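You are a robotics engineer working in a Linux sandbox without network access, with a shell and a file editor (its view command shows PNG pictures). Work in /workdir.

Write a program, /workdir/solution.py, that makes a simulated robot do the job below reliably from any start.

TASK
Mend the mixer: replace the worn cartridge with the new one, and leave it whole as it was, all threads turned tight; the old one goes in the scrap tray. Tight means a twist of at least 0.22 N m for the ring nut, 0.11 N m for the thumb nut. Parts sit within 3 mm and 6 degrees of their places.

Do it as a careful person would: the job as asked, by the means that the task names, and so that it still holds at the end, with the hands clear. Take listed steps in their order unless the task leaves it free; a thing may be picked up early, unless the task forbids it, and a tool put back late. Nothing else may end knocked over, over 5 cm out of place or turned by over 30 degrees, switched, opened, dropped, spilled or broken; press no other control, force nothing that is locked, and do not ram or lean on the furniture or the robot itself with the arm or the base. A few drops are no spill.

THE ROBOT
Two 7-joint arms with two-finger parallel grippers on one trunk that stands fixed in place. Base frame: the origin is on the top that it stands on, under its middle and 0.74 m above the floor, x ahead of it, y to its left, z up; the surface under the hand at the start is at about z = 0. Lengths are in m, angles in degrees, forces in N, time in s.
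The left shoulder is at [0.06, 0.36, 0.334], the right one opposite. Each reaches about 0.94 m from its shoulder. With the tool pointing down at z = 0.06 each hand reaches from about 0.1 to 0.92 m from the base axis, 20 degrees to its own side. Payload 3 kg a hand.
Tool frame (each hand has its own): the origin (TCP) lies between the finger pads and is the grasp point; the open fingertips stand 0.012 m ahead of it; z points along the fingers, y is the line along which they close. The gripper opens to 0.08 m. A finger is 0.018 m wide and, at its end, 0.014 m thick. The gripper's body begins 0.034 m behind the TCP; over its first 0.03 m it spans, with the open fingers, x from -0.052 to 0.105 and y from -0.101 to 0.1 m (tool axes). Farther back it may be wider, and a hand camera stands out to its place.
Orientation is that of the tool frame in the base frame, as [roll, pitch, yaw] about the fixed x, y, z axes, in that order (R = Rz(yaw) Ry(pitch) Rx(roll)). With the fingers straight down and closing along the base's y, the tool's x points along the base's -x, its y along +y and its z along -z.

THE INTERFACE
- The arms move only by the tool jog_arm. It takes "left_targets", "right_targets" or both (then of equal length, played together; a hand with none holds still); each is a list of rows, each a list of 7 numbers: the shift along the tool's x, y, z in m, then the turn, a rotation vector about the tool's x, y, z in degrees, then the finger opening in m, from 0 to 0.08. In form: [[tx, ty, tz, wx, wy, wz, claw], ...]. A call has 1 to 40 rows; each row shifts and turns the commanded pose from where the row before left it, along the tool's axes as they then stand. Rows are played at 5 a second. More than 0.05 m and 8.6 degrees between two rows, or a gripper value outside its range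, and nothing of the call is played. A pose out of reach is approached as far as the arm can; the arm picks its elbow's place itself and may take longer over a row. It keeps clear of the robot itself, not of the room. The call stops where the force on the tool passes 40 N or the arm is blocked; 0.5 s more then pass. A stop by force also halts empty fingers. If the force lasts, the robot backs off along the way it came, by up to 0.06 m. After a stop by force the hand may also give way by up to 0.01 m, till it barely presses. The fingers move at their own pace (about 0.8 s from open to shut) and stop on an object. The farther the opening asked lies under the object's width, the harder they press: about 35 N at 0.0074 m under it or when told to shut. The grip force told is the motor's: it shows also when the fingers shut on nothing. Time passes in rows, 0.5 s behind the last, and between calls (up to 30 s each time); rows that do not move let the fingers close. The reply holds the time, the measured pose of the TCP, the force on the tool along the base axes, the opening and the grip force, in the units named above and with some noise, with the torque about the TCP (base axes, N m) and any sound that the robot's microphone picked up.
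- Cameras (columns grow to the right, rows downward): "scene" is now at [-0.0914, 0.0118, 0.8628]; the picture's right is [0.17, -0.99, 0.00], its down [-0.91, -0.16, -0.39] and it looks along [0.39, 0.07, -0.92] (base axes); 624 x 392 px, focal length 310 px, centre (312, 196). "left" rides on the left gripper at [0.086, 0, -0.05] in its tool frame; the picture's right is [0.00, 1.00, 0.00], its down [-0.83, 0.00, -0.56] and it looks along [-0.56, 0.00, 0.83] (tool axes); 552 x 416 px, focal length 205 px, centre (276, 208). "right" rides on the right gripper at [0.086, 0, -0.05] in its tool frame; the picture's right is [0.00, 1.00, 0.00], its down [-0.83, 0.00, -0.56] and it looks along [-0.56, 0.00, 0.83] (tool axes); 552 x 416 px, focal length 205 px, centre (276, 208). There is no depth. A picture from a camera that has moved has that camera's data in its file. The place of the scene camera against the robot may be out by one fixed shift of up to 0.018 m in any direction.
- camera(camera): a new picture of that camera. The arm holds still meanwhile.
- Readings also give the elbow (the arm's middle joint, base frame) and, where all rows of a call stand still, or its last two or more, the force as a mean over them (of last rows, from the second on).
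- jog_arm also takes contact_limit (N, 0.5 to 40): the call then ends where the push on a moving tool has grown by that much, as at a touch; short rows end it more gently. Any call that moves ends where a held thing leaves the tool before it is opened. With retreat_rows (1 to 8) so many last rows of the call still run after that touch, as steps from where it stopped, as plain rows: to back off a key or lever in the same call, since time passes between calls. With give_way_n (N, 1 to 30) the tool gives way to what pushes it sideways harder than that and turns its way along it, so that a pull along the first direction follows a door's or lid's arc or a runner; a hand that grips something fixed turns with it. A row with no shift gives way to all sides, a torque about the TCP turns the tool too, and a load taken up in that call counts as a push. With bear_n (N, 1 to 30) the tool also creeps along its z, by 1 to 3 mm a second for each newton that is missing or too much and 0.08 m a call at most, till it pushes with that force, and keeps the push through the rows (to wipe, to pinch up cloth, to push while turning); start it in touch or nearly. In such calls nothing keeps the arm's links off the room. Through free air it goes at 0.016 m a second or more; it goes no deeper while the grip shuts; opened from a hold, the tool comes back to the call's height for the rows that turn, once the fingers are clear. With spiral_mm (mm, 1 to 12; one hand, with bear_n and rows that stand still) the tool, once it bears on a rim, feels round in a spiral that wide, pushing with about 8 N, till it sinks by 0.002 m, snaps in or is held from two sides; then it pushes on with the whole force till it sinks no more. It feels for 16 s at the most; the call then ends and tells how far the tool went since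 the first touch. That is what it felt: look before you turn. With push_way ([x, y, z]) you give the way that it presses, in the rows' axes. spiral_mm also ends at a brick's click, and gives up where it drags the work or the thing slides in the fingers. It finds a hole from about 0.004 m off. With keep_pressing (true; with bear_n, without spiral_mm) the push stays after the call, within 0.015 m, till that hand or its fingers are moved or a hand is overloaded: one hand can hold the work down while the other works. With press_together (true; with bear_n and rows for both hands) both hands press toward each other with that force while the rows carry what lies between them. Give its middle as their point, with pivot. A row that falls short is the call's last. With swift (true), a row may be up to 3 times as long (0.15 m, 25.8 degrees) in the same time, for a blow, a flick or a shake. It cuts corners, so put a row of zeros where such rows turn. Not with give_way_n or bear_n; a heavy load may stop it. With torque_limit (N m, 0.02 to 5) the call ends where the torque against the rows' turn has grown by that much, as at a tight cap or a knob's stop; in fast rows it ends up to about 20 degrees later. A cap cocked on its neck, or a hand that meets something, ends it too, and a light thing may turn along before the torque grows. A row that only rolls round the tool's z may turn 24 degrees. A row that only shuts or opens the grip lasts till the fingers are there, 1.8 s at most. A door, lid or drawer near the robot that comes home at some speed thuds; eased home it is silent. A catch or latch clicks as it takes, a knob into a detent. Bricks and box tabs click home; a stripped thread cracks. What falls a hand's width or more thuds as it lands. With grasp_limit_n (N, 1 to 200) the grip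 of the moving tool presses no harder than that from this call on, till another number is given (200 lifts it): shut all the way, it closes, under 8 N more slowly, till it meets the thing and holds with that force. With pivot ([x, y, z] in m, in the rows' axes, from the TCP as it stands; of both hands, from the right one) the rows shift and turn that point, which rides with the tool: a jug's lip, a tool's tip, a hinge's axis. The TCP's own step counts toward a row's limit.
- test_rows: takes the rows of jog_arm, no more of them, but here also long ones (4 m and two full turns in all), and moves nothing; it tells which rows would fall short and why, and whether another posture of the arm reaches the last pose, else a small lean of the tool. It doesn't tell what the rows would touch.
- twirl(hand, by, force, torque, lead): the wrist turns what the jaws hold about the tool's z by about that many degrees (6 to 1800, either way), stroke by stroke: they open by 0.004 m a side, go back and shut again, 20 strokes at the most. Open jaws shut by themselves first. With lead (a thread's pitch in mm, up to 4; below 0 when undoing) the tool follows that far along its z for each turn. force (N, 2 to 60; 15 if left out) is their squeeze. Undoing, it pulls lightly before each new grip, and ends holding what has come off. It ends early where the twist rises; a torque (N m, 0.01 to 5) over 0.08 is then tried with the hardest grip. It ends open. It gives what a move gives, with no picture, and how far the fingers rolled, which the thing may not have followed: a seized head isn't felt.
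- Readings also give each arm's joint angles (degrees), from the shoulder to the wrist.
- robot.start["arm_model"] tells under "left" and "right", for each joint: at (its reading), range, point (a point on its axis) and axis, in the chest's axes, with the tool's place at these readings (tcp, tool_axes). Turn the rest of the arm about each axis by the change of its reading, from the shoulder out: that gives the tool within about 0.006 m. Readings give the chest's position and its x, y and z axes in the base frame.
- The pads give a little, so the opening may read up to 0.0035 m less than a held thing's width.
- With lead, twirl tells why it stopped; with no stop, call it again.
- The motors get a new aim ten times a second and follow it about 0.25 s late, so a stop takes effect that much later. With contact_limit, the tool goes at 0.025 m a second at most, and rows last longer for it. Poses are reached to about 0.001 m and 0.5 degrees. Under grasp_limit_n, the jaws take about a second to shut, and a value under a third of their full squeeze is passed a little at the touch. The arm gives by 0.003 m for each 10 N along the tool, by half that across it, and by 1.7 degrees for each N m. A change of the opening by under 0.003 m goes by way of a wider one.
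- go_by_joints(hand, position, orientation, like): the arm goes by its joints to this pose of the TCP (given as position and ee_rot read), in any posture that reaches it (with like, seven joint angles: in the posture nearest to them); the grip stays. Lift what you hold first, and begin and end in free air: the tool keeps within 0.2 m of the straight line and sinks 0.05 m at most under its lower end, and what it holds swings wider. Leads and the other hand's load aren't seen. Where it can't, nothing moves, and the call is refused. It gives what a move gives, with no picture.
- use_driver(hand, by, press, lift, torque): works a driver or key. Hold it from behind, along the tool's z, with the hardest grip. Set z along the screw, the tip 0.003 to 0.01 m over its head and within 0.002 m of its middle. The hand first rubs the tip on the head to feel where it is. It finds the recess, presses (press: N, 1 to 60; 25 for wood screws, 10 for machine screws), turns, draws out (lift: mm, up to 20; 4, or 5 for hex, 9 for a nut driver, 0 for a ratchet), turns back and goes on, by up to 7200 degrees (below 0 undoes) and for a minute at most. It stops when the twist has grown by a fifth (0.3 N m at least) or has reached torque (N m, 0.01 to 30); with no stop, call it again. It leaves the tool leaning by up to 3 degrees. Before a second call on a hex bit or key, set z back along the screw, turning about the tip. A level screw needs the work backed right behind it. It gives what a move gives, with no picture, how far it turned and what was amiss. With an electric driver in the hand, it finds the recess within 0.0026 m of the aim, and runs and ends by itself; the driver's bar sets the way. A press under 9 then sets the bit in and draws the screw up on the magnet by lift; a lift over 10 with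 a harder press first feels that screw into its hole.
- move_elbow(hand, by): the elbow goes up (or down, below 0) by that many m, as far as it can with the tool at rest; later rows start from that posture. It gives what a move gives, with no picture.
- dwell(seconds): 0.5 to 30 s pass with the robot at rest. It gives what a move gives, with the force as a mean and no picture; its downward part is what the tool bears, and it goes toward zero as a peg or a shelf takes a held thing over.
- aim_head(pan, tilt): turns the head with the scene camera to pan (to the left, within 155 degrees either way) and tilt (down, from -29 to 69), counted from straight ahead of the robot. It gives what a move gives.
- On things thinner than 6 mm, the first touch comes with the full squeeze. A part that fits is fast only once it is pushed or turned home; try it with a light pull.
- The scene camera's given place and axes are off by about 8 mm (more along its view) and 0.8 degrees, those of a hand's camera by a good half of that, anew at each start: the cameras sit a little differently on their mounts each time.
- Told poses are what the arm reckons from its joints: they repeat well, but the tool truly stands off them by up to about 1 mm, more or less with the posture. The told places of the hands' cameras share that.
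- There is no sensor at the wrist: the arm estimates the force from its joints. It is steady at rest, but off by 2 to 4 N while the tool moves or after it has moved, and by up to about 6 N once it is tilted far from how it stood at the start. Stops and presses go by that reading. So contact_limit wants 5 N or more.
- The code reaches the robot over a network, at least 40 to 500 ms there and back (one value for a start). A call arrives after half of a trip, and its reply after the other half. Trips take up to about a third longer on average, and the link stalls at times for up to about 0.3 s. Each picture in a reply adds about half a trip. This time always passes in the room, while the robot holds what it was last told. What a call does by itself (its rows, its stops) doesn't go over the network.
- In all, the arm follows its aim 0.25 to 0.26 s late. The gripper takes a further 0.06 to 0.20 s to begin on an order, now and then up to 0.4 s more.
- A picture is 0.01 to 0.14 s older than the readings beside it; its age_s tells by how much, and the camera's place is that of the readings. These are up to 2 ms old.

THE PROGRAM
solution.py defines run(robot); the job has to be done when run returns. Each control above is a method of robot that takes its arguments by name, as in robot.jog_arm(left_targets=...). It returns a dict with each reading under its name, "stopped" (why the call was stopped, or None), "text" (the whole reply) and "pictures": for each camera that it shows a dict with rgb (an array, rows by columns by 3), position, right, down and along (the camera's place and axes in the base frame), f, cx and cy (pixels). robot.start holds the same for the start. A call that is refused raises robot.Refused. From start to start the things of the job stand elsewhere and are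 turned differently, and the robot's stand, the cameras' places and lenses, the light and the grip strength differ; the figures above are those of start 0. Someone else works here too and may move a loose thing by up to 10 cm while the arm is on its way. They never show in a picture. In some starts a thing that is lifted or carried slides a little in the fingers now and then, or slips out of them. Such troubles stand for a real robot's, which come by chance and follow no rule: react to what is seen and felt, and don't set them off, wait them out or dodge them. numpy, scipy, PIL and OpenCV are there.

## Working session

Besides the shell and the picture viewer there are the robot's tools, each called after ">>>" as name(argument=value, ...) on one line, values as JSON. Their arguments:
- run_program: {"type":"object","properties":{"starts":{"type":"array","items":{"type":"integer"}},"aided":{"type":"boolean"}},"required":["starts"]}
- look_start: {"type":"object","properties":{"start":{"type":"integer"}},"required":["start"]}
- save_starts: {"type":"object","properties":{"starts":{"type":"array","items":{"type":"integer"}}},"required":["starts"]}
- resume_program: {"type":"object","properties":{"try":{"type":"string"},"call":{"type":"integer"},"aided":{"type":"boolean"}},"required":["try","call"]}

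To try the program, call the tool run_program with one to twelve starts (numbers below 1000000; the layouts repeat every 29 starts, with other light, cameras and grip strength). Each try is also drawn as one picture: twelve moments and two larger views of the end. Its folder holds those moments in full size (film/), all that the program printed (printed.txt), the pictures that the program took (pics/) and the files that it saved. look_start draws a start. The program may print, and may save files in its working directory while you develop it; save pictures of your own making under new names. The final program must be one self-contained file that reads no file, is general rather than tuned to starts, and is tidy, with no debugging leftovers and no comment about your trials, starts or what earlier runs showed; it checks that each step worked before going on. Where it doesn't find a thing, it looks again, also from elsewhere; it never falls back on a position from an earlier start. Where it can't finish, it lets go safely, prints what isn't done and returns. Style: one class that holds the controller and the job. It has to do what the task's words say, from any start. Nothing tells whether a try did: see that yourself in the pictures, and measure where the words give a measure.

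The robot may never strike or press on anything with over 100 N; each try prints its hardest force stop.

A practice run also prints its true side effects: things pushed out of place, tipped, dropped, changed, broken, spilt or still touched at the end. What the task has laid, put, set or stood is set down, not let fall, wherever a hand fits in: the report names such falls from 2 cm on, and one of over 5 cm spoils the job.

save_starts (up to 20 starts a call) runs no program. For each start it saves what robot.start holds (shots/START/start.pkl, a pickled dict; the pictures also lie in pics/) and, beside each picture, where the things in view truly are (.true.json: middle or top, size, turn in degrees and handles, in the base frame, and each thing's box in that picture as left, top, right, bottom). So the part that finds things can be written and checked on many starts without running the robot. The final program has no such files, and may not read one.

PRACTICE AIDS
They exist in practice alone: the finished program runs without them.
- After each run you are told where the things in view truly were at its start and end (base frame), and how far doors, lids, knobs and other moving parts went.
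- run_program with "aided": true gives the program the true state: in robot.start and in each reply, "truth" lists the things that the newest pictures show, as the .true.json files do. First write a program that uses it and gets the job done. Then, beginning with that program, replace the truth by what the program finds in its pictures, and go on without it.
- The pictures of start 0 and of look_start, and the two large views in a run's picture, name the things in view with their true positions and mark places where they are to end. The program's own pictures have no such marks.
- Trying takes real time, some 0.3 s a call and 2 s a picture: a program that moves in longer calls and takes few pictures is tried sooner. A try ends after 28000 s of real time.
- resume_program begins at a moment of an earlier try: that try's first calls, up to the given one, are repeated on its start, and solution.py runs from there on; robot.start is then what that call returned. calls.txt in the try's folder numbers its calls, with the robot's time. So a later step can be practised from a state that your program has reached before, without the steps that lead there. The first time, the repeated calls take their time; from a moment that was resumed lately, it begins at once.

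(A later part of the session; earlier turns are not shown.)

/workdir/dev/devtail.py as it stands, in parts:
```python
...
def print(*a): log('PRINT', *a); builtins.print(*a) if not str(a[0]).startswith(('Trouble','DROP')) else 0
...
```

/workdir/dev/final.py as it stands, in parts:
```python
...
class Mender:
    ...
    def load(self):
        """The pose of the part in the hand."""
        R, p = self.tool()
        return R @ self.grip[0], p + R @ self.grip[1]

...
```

```bash
cd /workdir/dev; cat t_drop.py t_tmp.py; cat t_exam.py t_exam2.py; cat show.py ed.py
```

```text
import sys; sys.path.insert(0,'/workdir/dev')
from data import *
import final as F
from final import *
from multiprocessing import Pool
cv2.setNumThreads(1)
TN = {NUT: 'thumb nut', HANDLE: 'mixer handle', DOME: 'dome cover', RING: 'ring nut', WORN: 'worn cartridge', NEW: 'new cartridge'}
LAB={k.replace(' ',''):k for k in TN}
class Rb: start={}
def walls(j):
    for x, y, radius, height in ROBOT: j.wall_off(np.hypot(GROUND[..., 0] - x, np.abs(GROUND[..., 1]) - y) < radius, height)
    R, p = j.things[LEAFLET]
    j.wall_off((np.abs((GROUND - p[:2]) @ R[:2, :2] - [0.2, 0]) < [0.16, 0.215]).all(2), 0.27); j.wall_off(GROUND[..., 0] > j.axis[0] + WALL, 1)
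def setup(d):
    j=Mender(Rb); j.now=d['read']
    for k,v in d['state'].items(): setattr(j,k,v)
    walls(j)
    class C:
        @staticmethod
        def camera(camera): return {'pictures':{'right':d}}
    j.robot=C
    return j, j.look()
def cen(name,R,p): return p+R@((SHAPES[name][:,:3].min(0)+SHAPES[name][:,:3].max(0))/2)
def truepose(name,t,view):
    c=np.array(t['centre']); hits=[]
    for R in rests(name):
        if name!=HANDLE and abs(lean(R)-t['tilt'])>30: continue
        p=c-cen(name,R,np.zeros(3)); hits.append((edge_fit(view,facing(view,SHAPES[name],R,p)[0],p[None],'blurred')[0],R,p))
    return ranked(refine([view],SHAPES[name],R,p,0.002,LEVEL,LEVEL) for _,R,p in ranked(hits)[:3])[0] if hits else None
def one(f):
    d=load(f); name=LAB.get(d['label'].split('_')[1])
    if not name or d['held']: return
    j,view=setup(d); t=tr(d,TN[name])
    if not t or j.on_mixer(np.array(t['centre'])): return
    if name not in j.unsure: return
    h=truepose(name,t,view)
    if h is None: return
    s,R,p=h; un=j.uncluttered(view,name); E,Pa=facing(view,SHAPES[name],R,p); c=np.array(t['centre'])
    j.chart(j.others(name))
    return '%s %-9s tilt %3d d=%.2f px %s hid %d edge %.2f masked %.2f paint %.2f -> %.2f'%(f[23:].split('_')[0]+' '+d['label'][:3],name[:9],t['tilt'],np.linalg.norm(c-view['eye']),project(view,c).round(),j.hidden(view['eye'],c),edge_fit(view,E,p[None])[0],edge_fit(un,E,p[None])[0],paint_fit(view,Pa,p[None])[0],s)
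if __name__=='__main__':
    fs=sorted(glob.glob('/workdir/runs/037_*/v*_locate*')+glob.glob('/workdir/runs/037_*/v*_examine*'))
    fs=[f for f in fs if int(os.path.basename(f)[1:4])<42]
    with Pool(2) as P: out=[x for x in P.map(one,fs) if x]
    for x in sorted(out,key=lambda x:(x.split()[2],x)): print(x)
from t_drop import *
import time
for r,k,name in (('037_start2',34,NEW),('037_start10',26,NEW),('037_start22',38,NEW),('037_start13',33,RING),('037_start1',14,HANDLE),('037_start22',14,HANDLE),('037_start22',26,DOME),('037_start4',29,DOME),('037_start9',34,WORN),('037_start6',21,WORN),('037_start11',33,DOME),('037_start7',24,DOME),('037_start14',22,WORN),('037_start13',20,WORN),('037_start10',21,WORN),('037_start1',41,HANDLE),('038_start30',60,WORN),('038_start40',70,WORN),('038_start38',51,HANDLE)):
    d=load(glob.glob(f'/workdir/runs/{r}/v{k:03d}*')[0]); j,v=setup(d)
    s,R,p=truepose(name,tr(d,TN[name]),v); j.things[name]=R,p
    g=j.grips(name); t=time.time(); P=j.pushes(name)
    print(r,name,'lean %.0f'%lean(R),middle(name,R,p).round(3),'axis',j.axis[:2].round(3),'grips',len(g),g and (g[0][0][3:].round(),g[0][1:]),'| pushes',len(P),P and (P[0][0].round(3),P[0][1][:2].round(3)),'%.1fs'%(time.time()-t))
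from t_drop import *
import re, time
def episodes(run):
    out=[]
    for f in sorted(glob.glob(f'/workdir/runs/{run}/log.txt')):
        cur=None; seen=[]
        for l in open(f):
            m=re.match(r' *examine (.*?) lean',l)
            if m: cur=[m.group(1),[]]
            m=re.match(r' *picture (\d+)',l)
            if m and cur: cur[1].append(glob.glob(f'{os.path.dirname(f)}/v{int(m.group(1)):03d}_*')[0])
            if cur and '= examine' in l:
                key=(cur[0],np.array(re.search(r'ERR \[(.*?)\]',l).group(1).split(),float) if 'ERR' in l else np.zeros(3))
                if len(cur[1])>1 and cur[0] in TN and sum(k[0]==key[0] and np.linalg.norm(k[1]-key[1])<15 for k in seen)<(3 if np.linalg.norm(key[1])<15 else 1): out.append((*cur,'True' in l)); seen.append(key)
                cur=None
    return out
def one(e):
    name,fs,old=e; ds=[load(f) for f in fs]; j,_=setup(ds[0]); views=[setup(d)[1] for d in ds]; t=[tr(d,TN[name]) for d in ds if tr(d,TN[name])]
    R,p=j.things[name]; c0=cen(name,R,p); pos=bool(t) and np.linalg.norm(c0-t[0]['centre'])<0.035
    it=iter(views+[None]); best=[]
    def look_at(*a):
        v=next(it)
        if v is None: raise StopIteration
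        j.chart(j.others(name)); return v
    j.look_at=look_at; r0=F.refine
    def ref(vs,*a,**k):
        r=r0(vs,*a,**k)
        if len(vs)>1: best.append(r)
        return r
    F.refine=ref; w=j.worth; j.worth=lambda n,h: w(n,h) if sys._getframe(1).f_code.co_name=='promise' else 0
    t0=time.time()
    try: j.examine(name,R,p)
    except StopIteration: pass
    F.refine=r0
    s,R,p=ranked(best)[0] if best else (0,R,p)
    return dict(name=name,f=fs[0][14:].split('_exam')[0],pos=pos,old=old,score=s,worth=w(name,(s,R,p)),lean=lean(R),tilt=t[0]['tilt'] if t else -1,err=(cen(name,R,p)-t[0]['centre'])*1000 if t else np.zeros(3),at=cen(name,R,p),n=len(views),cpu=time.time()-t0)
if __name__=='__main__':
    E=episodes(sys.argv[1]); print(len(E))
    with Pool(2) as P: out=P.map(one,E,1)
    pickle.dump(out,open('/workdir/dev/exam.pkl','wb'))
import pickle,numpy as np
np.set_printoptions(precision=3,suppress=True)
out=pickle.load(open('exam.pkl','rb'))
for name in sorted({o['name'] for o in out}):
    O=[o for o in out if o['name']==name]; good=[o for o in O if o['pos'] and np.linalg.norm(o['err'])<5 and abs(o['lean']-o['tilt'])<10]
    print('==',name,'good',np.sort([o['score'] for o in good]).round(2),'cpu %.1f'%np.mean([o['cpu'] for o in O]))
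    for o in O:
        if o['pos'] and not any(o is g for g in good): print('   BAD',o['f'],'%.2f'%o['score'],o['err'].round(),o['tilt'],round(o['lean']),o['at'],o['old'])
    N=sorted([o for o in O if not o['pos']],key=lambda o:-o['score'])
    print('   neg',len(N),[(o['f'][2:],round(o['score'],2),o['at'].round(2).tolist(),round(np.linalg.norm(o['err']))) for o in N[:6]])
from t_drop import *
def show(items,cols=3,size=230):
    ims=[];labs=[]
    for r,k,name in items:
        d=load(glob.glob(f'/workdir/runs/{r}/v{k:03d}*')[0]); t=tr(d,TN[name])
        ims.append(cv2.getRectSubPix(d['rgb'],(size,size),tuple(map(float,proj(d,t['centre']).round()))) if t else d['rgb'][:size,:size]); labs.append(f"{r[4:]} {k} {t and t['centre']} {t and t['tilt']}")
    sheet(ims,cols,scale=1.5,labels=labs)
def sub(f, *pairs):
    s=open(f).read()
    for a,b in pairs:
        assert s.count(a)==1,(f,a,s.count(a))
        s=s.replace(a,b)
    open(f,'w').write(s)
def between(f, a, b, new):
    s=open(f).read(); i=s.index(a); j=s.index(b,i+1) if b else len(s)
    open(f,'w').write(s[:i]+new+s[j:])
```

```bash
cd /workdir; grep -H "slipped" runs/0{2,3}[0-68]_*/log.txt 2>/dev/null | sed 's/runs\///; s/\/log.txt:PRINT Trouble: the//; s/slipped out of the fingers.//' | tr '\n' ';'; echo; for s in 30 38 40; do echo == $s; grep -n -B3 -A3 "slipped" runs/038_start$s/log.txt | cut -c1-230 | sed 's/  */ /g'; done; cd dev; python - <<'EOF'
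import pickle,numpy as np
np.set_printoptions(precision=3,suppress=True)
out=pickle.load(open('exam.pkl','rb'))
for name in ('handle','thumb nut','dome cover'):
    N=sorted([o for o in out if o['name']==name and not o['pos']],key=lambda o:-o['score'])
    print(name)
    for o in N[:14]: print('  ',o['f'],round(float(o['score']),2),o['at'].round(2),round(o['lean']),o['old'])
EOF
```

```text
036_start21 worn cartridge ;036_start23 dome cover ;036_start23 ring nut ;038_start30 ring nut ;038_start30 worn cartridge ;038_start30 ring nut ;038_start33 dome cover ;038_start38 handle ;038_start38 ring nut ;038_start40 worn cartridge ;038_start40 dome cover ;038_start40 worn cartridge ;
== 30
90- set_down t=413.9
91- = spots 0 -> [378: [ 0.57 -0.18 0.0288 180. 0. ] [ 0.57 -0.15 0.0288 150. 0. ]] cpu 0.8
92- > dwell {'seconds': 2} t=422.1 [ 0.5411 -0.1401 0.177 195.5993 -0.2 ] F=[-0.1, 0.3, 1.8] gap=0.0 
93:PRINT Trouble: the ring nut slipped out of the fingers.
94-remove ring nut t=423.8
95- locate ring nut t=423.8
96- = approach [34: [ 0.5416 -0.1409 0.22 179.6854 0. ] [ 0.5416 -0.1409 0.22 149.6854 0. ]] -> 0 cpu 0.0
--
123- set_down t=470.2
124- = spots 0 -> [1195: [ 0.4046 -0.2049 0.0618 0. 0. ] [ 0.4046 -0.2049 0.0618 -30. 0. ]] cpu 0.5
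125- > dwell {'seconds': 2} t=477.2 [ 0.3834 -0.0323 0.121 -0.3005 -0.3 ] F=[0.3, -1.2, 1.9] gap=0.0 
126:PRINT Trouble: the worn cartridge slipped out of the fingers.
127-remove worn cartridge t=478.7
128- locate worn cartridge t=478.7
129- = approach [36: [ 0.3849 -0.0338 0.22 -0.3146 0. ] [ 0.3849 -0.0338 0.22 29.6854 0. ]] -> 0 cpu 0.0
--
187- = pick -> None cpu 0.2
188- put_on ring nut t=577.3
189- > dwell {'seconds': 2} t=583.2 [ 0.4644 -0.0379 0.1489 60.3998 0.1 ] F=[-0.1, -0.7, 1.2] gap=0.0 
190:PRINT Trouble: the ring nut slipped out of the fingers.
191-install ring nut t=585.0
192- locate ring nut t=585.0
193- = approach [36: [ 0.4642 -0.037 0.22 59.6854 0. ] [ 0.4642 -0.037 0.22 89.6854 0. ]] -> 0 cpu 0.0
== 38
47- = feel_down 0.1575 8 -> 0.0002 cpu 0.0
48- > jog_arm {'contact_limit': 35} t=224.3 [ 0.321 0.1301 0.1648 -0.0997 0.1 ] F=[1.1, -2.6, -1.1] gap=0.0427 TRUE rel [-32. -0.1 -1.8] tilt 0 yaw -90.0 pop 
49- > dwell {'seconds': 2} t=229.7 [ 0.3208 0.1303 0.206 -0.0997 0.1 ] F=[0.6, 0.2, 0.6] gap=0.0 
50:PRINT Trouble: the handle slipped out of the fingers.
51-remove handle t=231.5
52- locate handle t=231.5
53- = approach [39: [ 0.2945 0.1303 0.22 -0.1328 0. ] [ 0.2945 0.1303 0.2236 29.8672 0. ]] -> 0 cpu 0.0
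--
143- set_down t=554.0
144- = spots 0 -> [396: [ 0.57 -0.18 0.0288 180. 0. ] [ 0.57 -0.12 0.0288 210. 0. ]] cpu 0.4
145- > dwell {'seconds': 2} t=561.8 [ 0.4875 -0.0769 0.1198 216.5003 0.1 ] F=[0.0, 0.7, -0.8] gap=0.0 
146:PRINT Trouble: the ring nut slipped out of the fingers.
147-remove ring nut t=563.3
148- locate ring nut t=563.3
149- = approach [37: [ 0.4886 -0.0771 0.22 209.8672 0. ] [ 0.4886 -0.0771 0.22 179.8672 0. ]] -> 0 cpu 0.0
== 40
117- set_down t=461.9
118- = spots 0 -> [1063: [ 0.3171 -0.1524 0.061 0. 0. ] [ 0.3171 -0.1524 0.061 -30. 0. ]] cpu 0.6
119- > dwell {'seconds': 2} t=468.8 [ 0.319 -0.0015 0.1628 0.0017 -0.2 ] F=[0.0, 0.5, 0.0] gap=0.0 
120:PRINT Trouble: the worn cartridge slipped out of the fingers.
121-remove worn cartridge t=470.2
122- locate worn cartridge t=470.2
123- = approach [35: [ 0.3193 -0.0023 0.22 -0.0988 0. ] [ 0.3193 -0.0023 0.22 29.9012 0. ]] -> 0 cpu 0.0
--
220- = pick -> None cpu 0.3
221- put_on dome cover t=745.1
222- > dwell {'seconds': 2} t=753.1 [ 0.3216 0.1805 0.2216 0.3005 -0.3 ] F=[0.7, 1.2, 1.5] gap=0.0 
223:PRINT Trouble: the dome cover slipped out of the fingers.
224-install dome cover t=754.7
225- locate dome cover t=754.7
226- = approach [39: [ 0.3216 0.1806 0.22 -0.0988 0. ] [ 0.3216 0.1806 0.22 29.9012 0. ]] -> 0 cpu 0.0
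--
368- set_down t=1084.8
369- = spots 0 -> [534: [ 0.29 -0.1662 0.0361 30. 15. ] [ 0.3158 -0.1509 0.0233 180. 0. ]] cpu 0.4
370- > dwell {'seconds': 2} t=1090.5 [ 0.3272 0.0025 0.1199 116.5115 3.3 ] F=[0.7, 2.0, 0.3] gap=0.0 
371:PRINT Trouble: the worn cartridge slipped out of the fingers.
372-scrap t=1091.9
373- locate scrap tray t=1091.9
374- = approach [34: [ 0.3525 -0.1174 0.22 119.9012 0. ] [ 0.3525 -0.1174 0.22 89.9012 0. ]] -> 0 cpu 0.0
handle
   039_start5/v170 0.52 [-0.06 -0.18  0.01] 27 True
   038_start38/v108 0.46 [ 0.72 -0.27  0.01] 150 True
   038_start38/v099 0.46 [ 0.73 -0.09  0.01] 153 True
   039_start0/v083 0.44 [ 0.74 -0.24  0.01] 61 True
   039_start5/v188 0.43 [ 0.   -0.71  0.01] 157 True
   038_start38/v105 0.43 [ 0.72 -0.19  0.02] 161 True
   038_start38/v074 0.42 [0.15 0.41 0.02] 178 True
   039_start0/v097 0.41 [ 0.74 -0.41  0.01] 152 True
   039_start0/v108 0.4 [ 0.73 -0.69  0.01] 141 False
   039_start0/v144 0.39 [ 0.57 -0.2   0.01] 77 True
   038_start38/v102 0.37 [ 0.73 -0.12  0.02] 145 False
   039_start0/v100 0.36 [ 0.74 -0.46  0.01] 146 False
   039_start5/v180 0.36 [-0.11 -0.45  0.02] 68 False
   039_start5/v125 0.36 [ 0.76 -0.21  0.02] 151 False
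thumb nut
   039_start0/v210 0.4 [ 0.03 -0.6   0.01] 23 False
   039_start0/v207 0.38 [ 0.06 -0.6   0.01] 22 False
   039_start12/v392 0.35 [ 0.17 -0.56  0.01] 20 False
   039_start0/v242 0.34 [ 0.68 -0.62  0.02] 70 False
   039_start12/v363 0.32 [ 0.67 -0.54  0.01] 83 False
   039_start12/v386 0.3 [ 0.25 -0.53  0.01] 29 False
   039_start0/v255 0.29 [ 0.68 -0.6   0.01] 127 False
   039_start12/v369 0.28 [ 0.77 -0.5   0.01] 121 False
   039_start0/v214 0.28 [ 0.64 -0.56  0.02] 95 False
   039_start12/v406 0.26 [ 0.64 -0.51  0.  ] 123 False
   039_start0/v245 0.25 [ 0.56 -0.57  0.01] 78 False
   039_start0/v203 0.24 [ 0.61 -0.61  0.01] 85 False
   039_start0/v177 0.24 [ 0.36 -0.03  0.01] 63 False
   039_start0/v248 0.22 [ 0.63 -0.58  0.01] 90 False
dome cover
   039_start5/v039 0.29 [0.42 0.18 0.02] 75 False
   039_start5/v068 0.27 [-0.02  0.22  0.02] 155 True
   039_start5/v051 0.24 [0.42 0.19 0.03] 71 False
   039_start5/v055 0.22 [-0.04  0.09  0.01] 156 False
   039_start5/v062 0.2 [0.15 0.41 0.03] 37 False
   039_start5/v058 0.19 [0.03 0.24 0.02] 156 True
   039_start5/v046 0.17 [ 0.35 -0.05  0.02] 113 False
   039_start5/v042 0.16 [ 0.43 -0.01  0.03] 70 False
   039_start5/v079 0.14 [0.08 0.56 0.03] 56 True
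   039_start5/v072 0.11 [0.11 0.5  0.02] 12 True
   039_start5/v076 0.08 [0.09 0.5  0.03] 72 True
```

```bash
cd /workdir; grep -H "PRINT RESULT" runs/039_*/log.txt | sed 's/runs\///; s/\/log.txt:PRINT RESULT//' | cut -c1-170; grep -h "^= survey\|= calibrate" runs/039_*/log.txt | head -3; cd dev; python t_tmp.py 2>&1 | cut -c1-220
```

```text
039_start0 worn cartridge landed [0.322, 0.13, 0.134] tilt 0 OK in 74 s cpu 3 ERR [-0.3 -0.2 -1.5] tilt 0/0
039_start0 handle landed [0.306, -0.04, 0.017] tilt 90 FAILED in 929 s cpu 329 ERR [-2.4 -1.9 -1.4] tilt 90/92
039_start0 ring nut landed [0.26, 0.222, 0.012] tilt 0 OK in 48 s cpu 4 ERR [-1.  -0.4  0.1] tilt 0/0
039_start0 thumb nut landed [0.286, 0.016, 0.009] tilt 0 FAILED in 873 s cpu 108 ERR [-0.9 -1.1 -1. ] tilt 0/8
039_start0 dome cover landed [0.361, 0.034, 0.018] tilt 0 OK in 49 s cpu 4 ERR [-0.2 -0.3 -0.4] tilt 0/0
039_start0 new cartridge landed [0.314, 0.012, 0.012] tilt 90 FAILED in 913 s cpu 64 ERR [-0.5  0.1 -1.6] tilt 90/94
039_start12 worn cartridge landed [0.304, 0.063, 0.013] tilt 90 FAILED in 1160 s cpu 112 ERR [-1.7 -2.7 -1.3] tilt 90/90
039_start12 new cartridge landed [0.367, 0.031, 0.013] tilt 90 FAILED in 1642 s cpu 97 ERR [-1.4 -2.4 -1. ] tilt 90/90
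039_start12 dome cover landed [0.336, -0.046, 0.018] tilt 0 OK in 58 s cpu 5 ERR [-1.5 -1.9 -0.4] tilt 0/0
039_start12 handle landed [0.175, 0.107, 0.013] tilt 0 OK in 63 s cpu 10 ERR [-1.5 -2.8 -0. ] tilt 0/0
039_start12 thumb nut landed [0.078, 0.602, 0.013] tilt 90 FAILED in 673 s cpu 79 ERR [-7.6  7.1 -8.8] tilt 90/96
039_start12 ring nut landed [0.271, 0.087, 0.012] tilt 0 OK in 104 s cpu 7 ERR [-1.2 -1.6  0.1] tilt 0/0
039_start15 worn cartridge landed [0.436, -0.075, 0.017] tilt 90 OK in 19 s cpu 3 ERR [-0.1  1.2 -1.4] tilt 90/92
039_start15 dome cover landed [0.185, -0.005, 0.018] tilt 0 OK in 54 s cpu 6 ERR [-0.2  0.7 -0.4] tilt 0/0
039_start15 new cartridge landed [0.232, 0.218, 0.013] tilt 90 FAILED in 584 s cpu 76 ERR [-0.8  1.9 -1.4] tilt 90/91
039_start15 thumb nut landed [0.301, 0.061, 0.009] tilt 0 OK in 56 s cpu 6 ERR [-1.2  1.1 -0.9] tilt 0/0
039_start15 ring nut landed [0.286, 0.12, 0.012] tilt 0 OK in 54 s cpu 3 ERR [-1.5  0.9  0.1] tilt 0/0
039_start15 handle landed [0.231, 0.401, 0.017] tilt 90 FAILED in 1154 s cpu 404 ERR [-0.9 -0.7  0.4] tilt 90/90
039_start3 worn cartridge landed [0.273, 0.084, 0.013] tilt 90 FAILED in 917 s cpu 91 ERR [-0.1 -1.1 -2.4] tilt 90/92
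039_start5 worn cartridge landed [0.266, 0.015, 0.013] tilt 90 OK in 76 s cpu 6 ERR [-1.2 -1.2 -1.6] tilt 90/92
039_start5 dome cover landed [0.436, 0.113, 0.025] tilt 21 FAILED in 250 s cpu 56 ERR [-378.9  161.6    4.6] tilt 21/92
039_start5 ring nut landed [0.486, -0.116, 0.012] tilt 0 OK in 49 s cpu 4 ERR [-0.4 -0.9  0.1] tilt 0/0
039_start5 handle landed [0.329, 0.13, 0.019] tilt 27 FAILED in 751 s cpu 302 ERR [-403.1  174.5   -8.6] tilt 27/102
039_start5 new cartridge LOST 6 attempts failed
039_start5 thumb nut LOST 6 attempts failed
039_start8 worn cartridge landed [0.15, -0.104, 0.017] tilt 90 OK in 46 s cpu 6 ERR [-0.1 -1.1 -1.1] tilt 90/92
039_start8 new cartridge landed [0.334, 0.218, 0.013] tilt 90 FAILED in 1909 s cpu 102 ERR [ 0.5 -0.7 -2.3] tilt 90/91
  = calibrate [8: view view] -> None  cpu 1.3
  = calibrate [8: view view] -> None  cpu 1.4
  = calibrate [8: view view] -> None  cpu 1.3
037_start2 new cartridge lean 90 [0.227 0.185 0.012] axis [0.321 0.23 ] grips 0 [] | pushes 11 (array([  0.274,   0.151,   0.029, 240.   ,  30.   ]), array([-0.023,  0.013])) 0.8s
037_start10 new cartridge lean 92 [0.337 0.144 0.023] axis [0.373 0.18 ] grips 0 [] | pushes 4 (array([  0.394,   0.123,   0.04 ,  90.   , -30.   ]), array([-0.025,  0.007])) 0.8s
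037_start22 new cartridge lean 91 [0.303 0.041 0.013] axis [0.372 0.08 ] grips 0 [] | pushes 9 (array([  0.303,  -0.014,   0.029,  90.   , -15.   ]), array([0.   , 0.026])) 0.9s
037_start13 ring nut lean 88 [0.137 0.275 0.02 ] axis [0.322 0.23 ] grips 0 [] | pushes 0 [] 0.8s
037_start1 handle lean 179 [ 0.258 -0.047  0.012] axis [0.372 0.08 ] grips 2 (array([  0., -30.]), (0.022, 85)) | pushes 3351 (array([ 0.341, -0.025,  0.017, 90.   ,  0.   ]), array([-0.025, -0.007])) 1.7s
037_start22 handle lean 173 [0.281 0.108 0.01 ] axis [0.372 0.08 ] grips 0 [] | pushes 22 (array([ 0.313,  0.173,  0.024, 90.   , 50.   ]), array([-0.033, -0.057])) 0.8s
037_start22 dome cover lean 89 [0.467 0.097 0.022] axis [0.372 0.08 ] grips 0 [] | pushes 24 (array([ 0.458,  0.154,  0.026, 30.   , 30.   ]), array([ 0.022, -0.083])) 0.8s
037_start4 dome cover lean 90 [ 0.374 -0.073  0.027] axis [0.322 0.181] grips 0 [] | pushes 19 (array([  0.374,  -0.112,   0.031,  90.   , -15.   ]), array([0.   , 0.046])) 0.9s
037_start9 worn cartridge lean 91 [ 0.096 -0.151  0.013] axis [0.322 0.129] grips 4 (array([136.,  15.]), (0.022, None)) | pushes 1183 (array([  0.045,  -0.163,   0.02 , 210.   , -30.   ]), array([0.102, 0.027])) 1.3s
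037_start6 worn cartridge lean 89 [0.511 0.151 0.013] axis [0.371 0.08 ] grips 0 [] | pushes 182 (array([  0.527,   0.133,   0.029, 150.   ,  30.   ]), array([-0.075,  0.075])) 0.8s
037_start11 dome cover lean 9 [0.037 0.244 0.02 ] axis [0.322 0.18 ] grips 0 [] | pushes 0 [] 0.8s
037_start7 dome cover lean 2 [ 0.407 -0.026  0.018] axis [0.372 0.08 ] grips 14 (array([-30.,   0.]), (0.022, None)) | pushes 5 (array([  0.369,  -0.048,   0.026,  30.   , -30.   ]), array([0.023, 0.013])) 0.8s
037_start14 worn cartridge lean 88 [0.468 0.013 0.016] axis [0.323 0.13 ] grips 0 [] | pushes 2 (array([  0.52 ,  -0.043,   0.02 ,  60.   , -15.   ]), array([-0.018,  0.018])) 0.8s
037_start13 worn cartridge lean 87 [0.311 0.086 0.014] axis [0.322 0.23 ] grips 10 (array([15.,  0.]), (0.022, None)) | pushes 146 (array([ 0.388,  0.086,  0.016, 90.   ,  0.   ]), array([-0.046,  0.   ])) 0.9s
037_start10 worn cartridge lean 89 [0.271 0.048 0.015] axis [0.373 0.18 ] grips 0 [] | pushes 561 (array([ 0.325,  0.051,  0.02 , 90.   , 15.   ]), array([-0.046,  0.   ])) 1.0s
037_start1 handle lean 86 [0.269 0.14  0.017] axis [0.372 0.08 ] grips 0 [] | pushes 197 (array([ 0.296,  0.143,  0.038, 90.   , 15.   ]), array([-0.106,  0.   ])) 0.5s
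038_start30 worn cartridge lean 87 [ 0.394 -0.111  0.015] axis [0.372 0.08 ] grips 0 [] | pushes 215 (array([ 0.474, -0.111,  0.017, 90.   ,  0.   ]), array([-0.106,  0.   ])) 0.9s
038_start40 worn cartridge lean 94 [ 0.297 -0.068  0.011] axis [0.322 0.18 ] grips 0 [] | pushes 131 (array([  0.226,  -0.105,   0.017, 120.   ,  15.   ]), array([0.092, 0.053])) 0.9s
038_start38 handle lean 179 [0.162 0.385 0.008] axis [0.321 0.13 ] grips 0 [] | pushes 56 (array([  0.14 ,   0.435,   0.027, 210.   , -30.   ]), array([ 0.053, -0.092])) 0.8s
```

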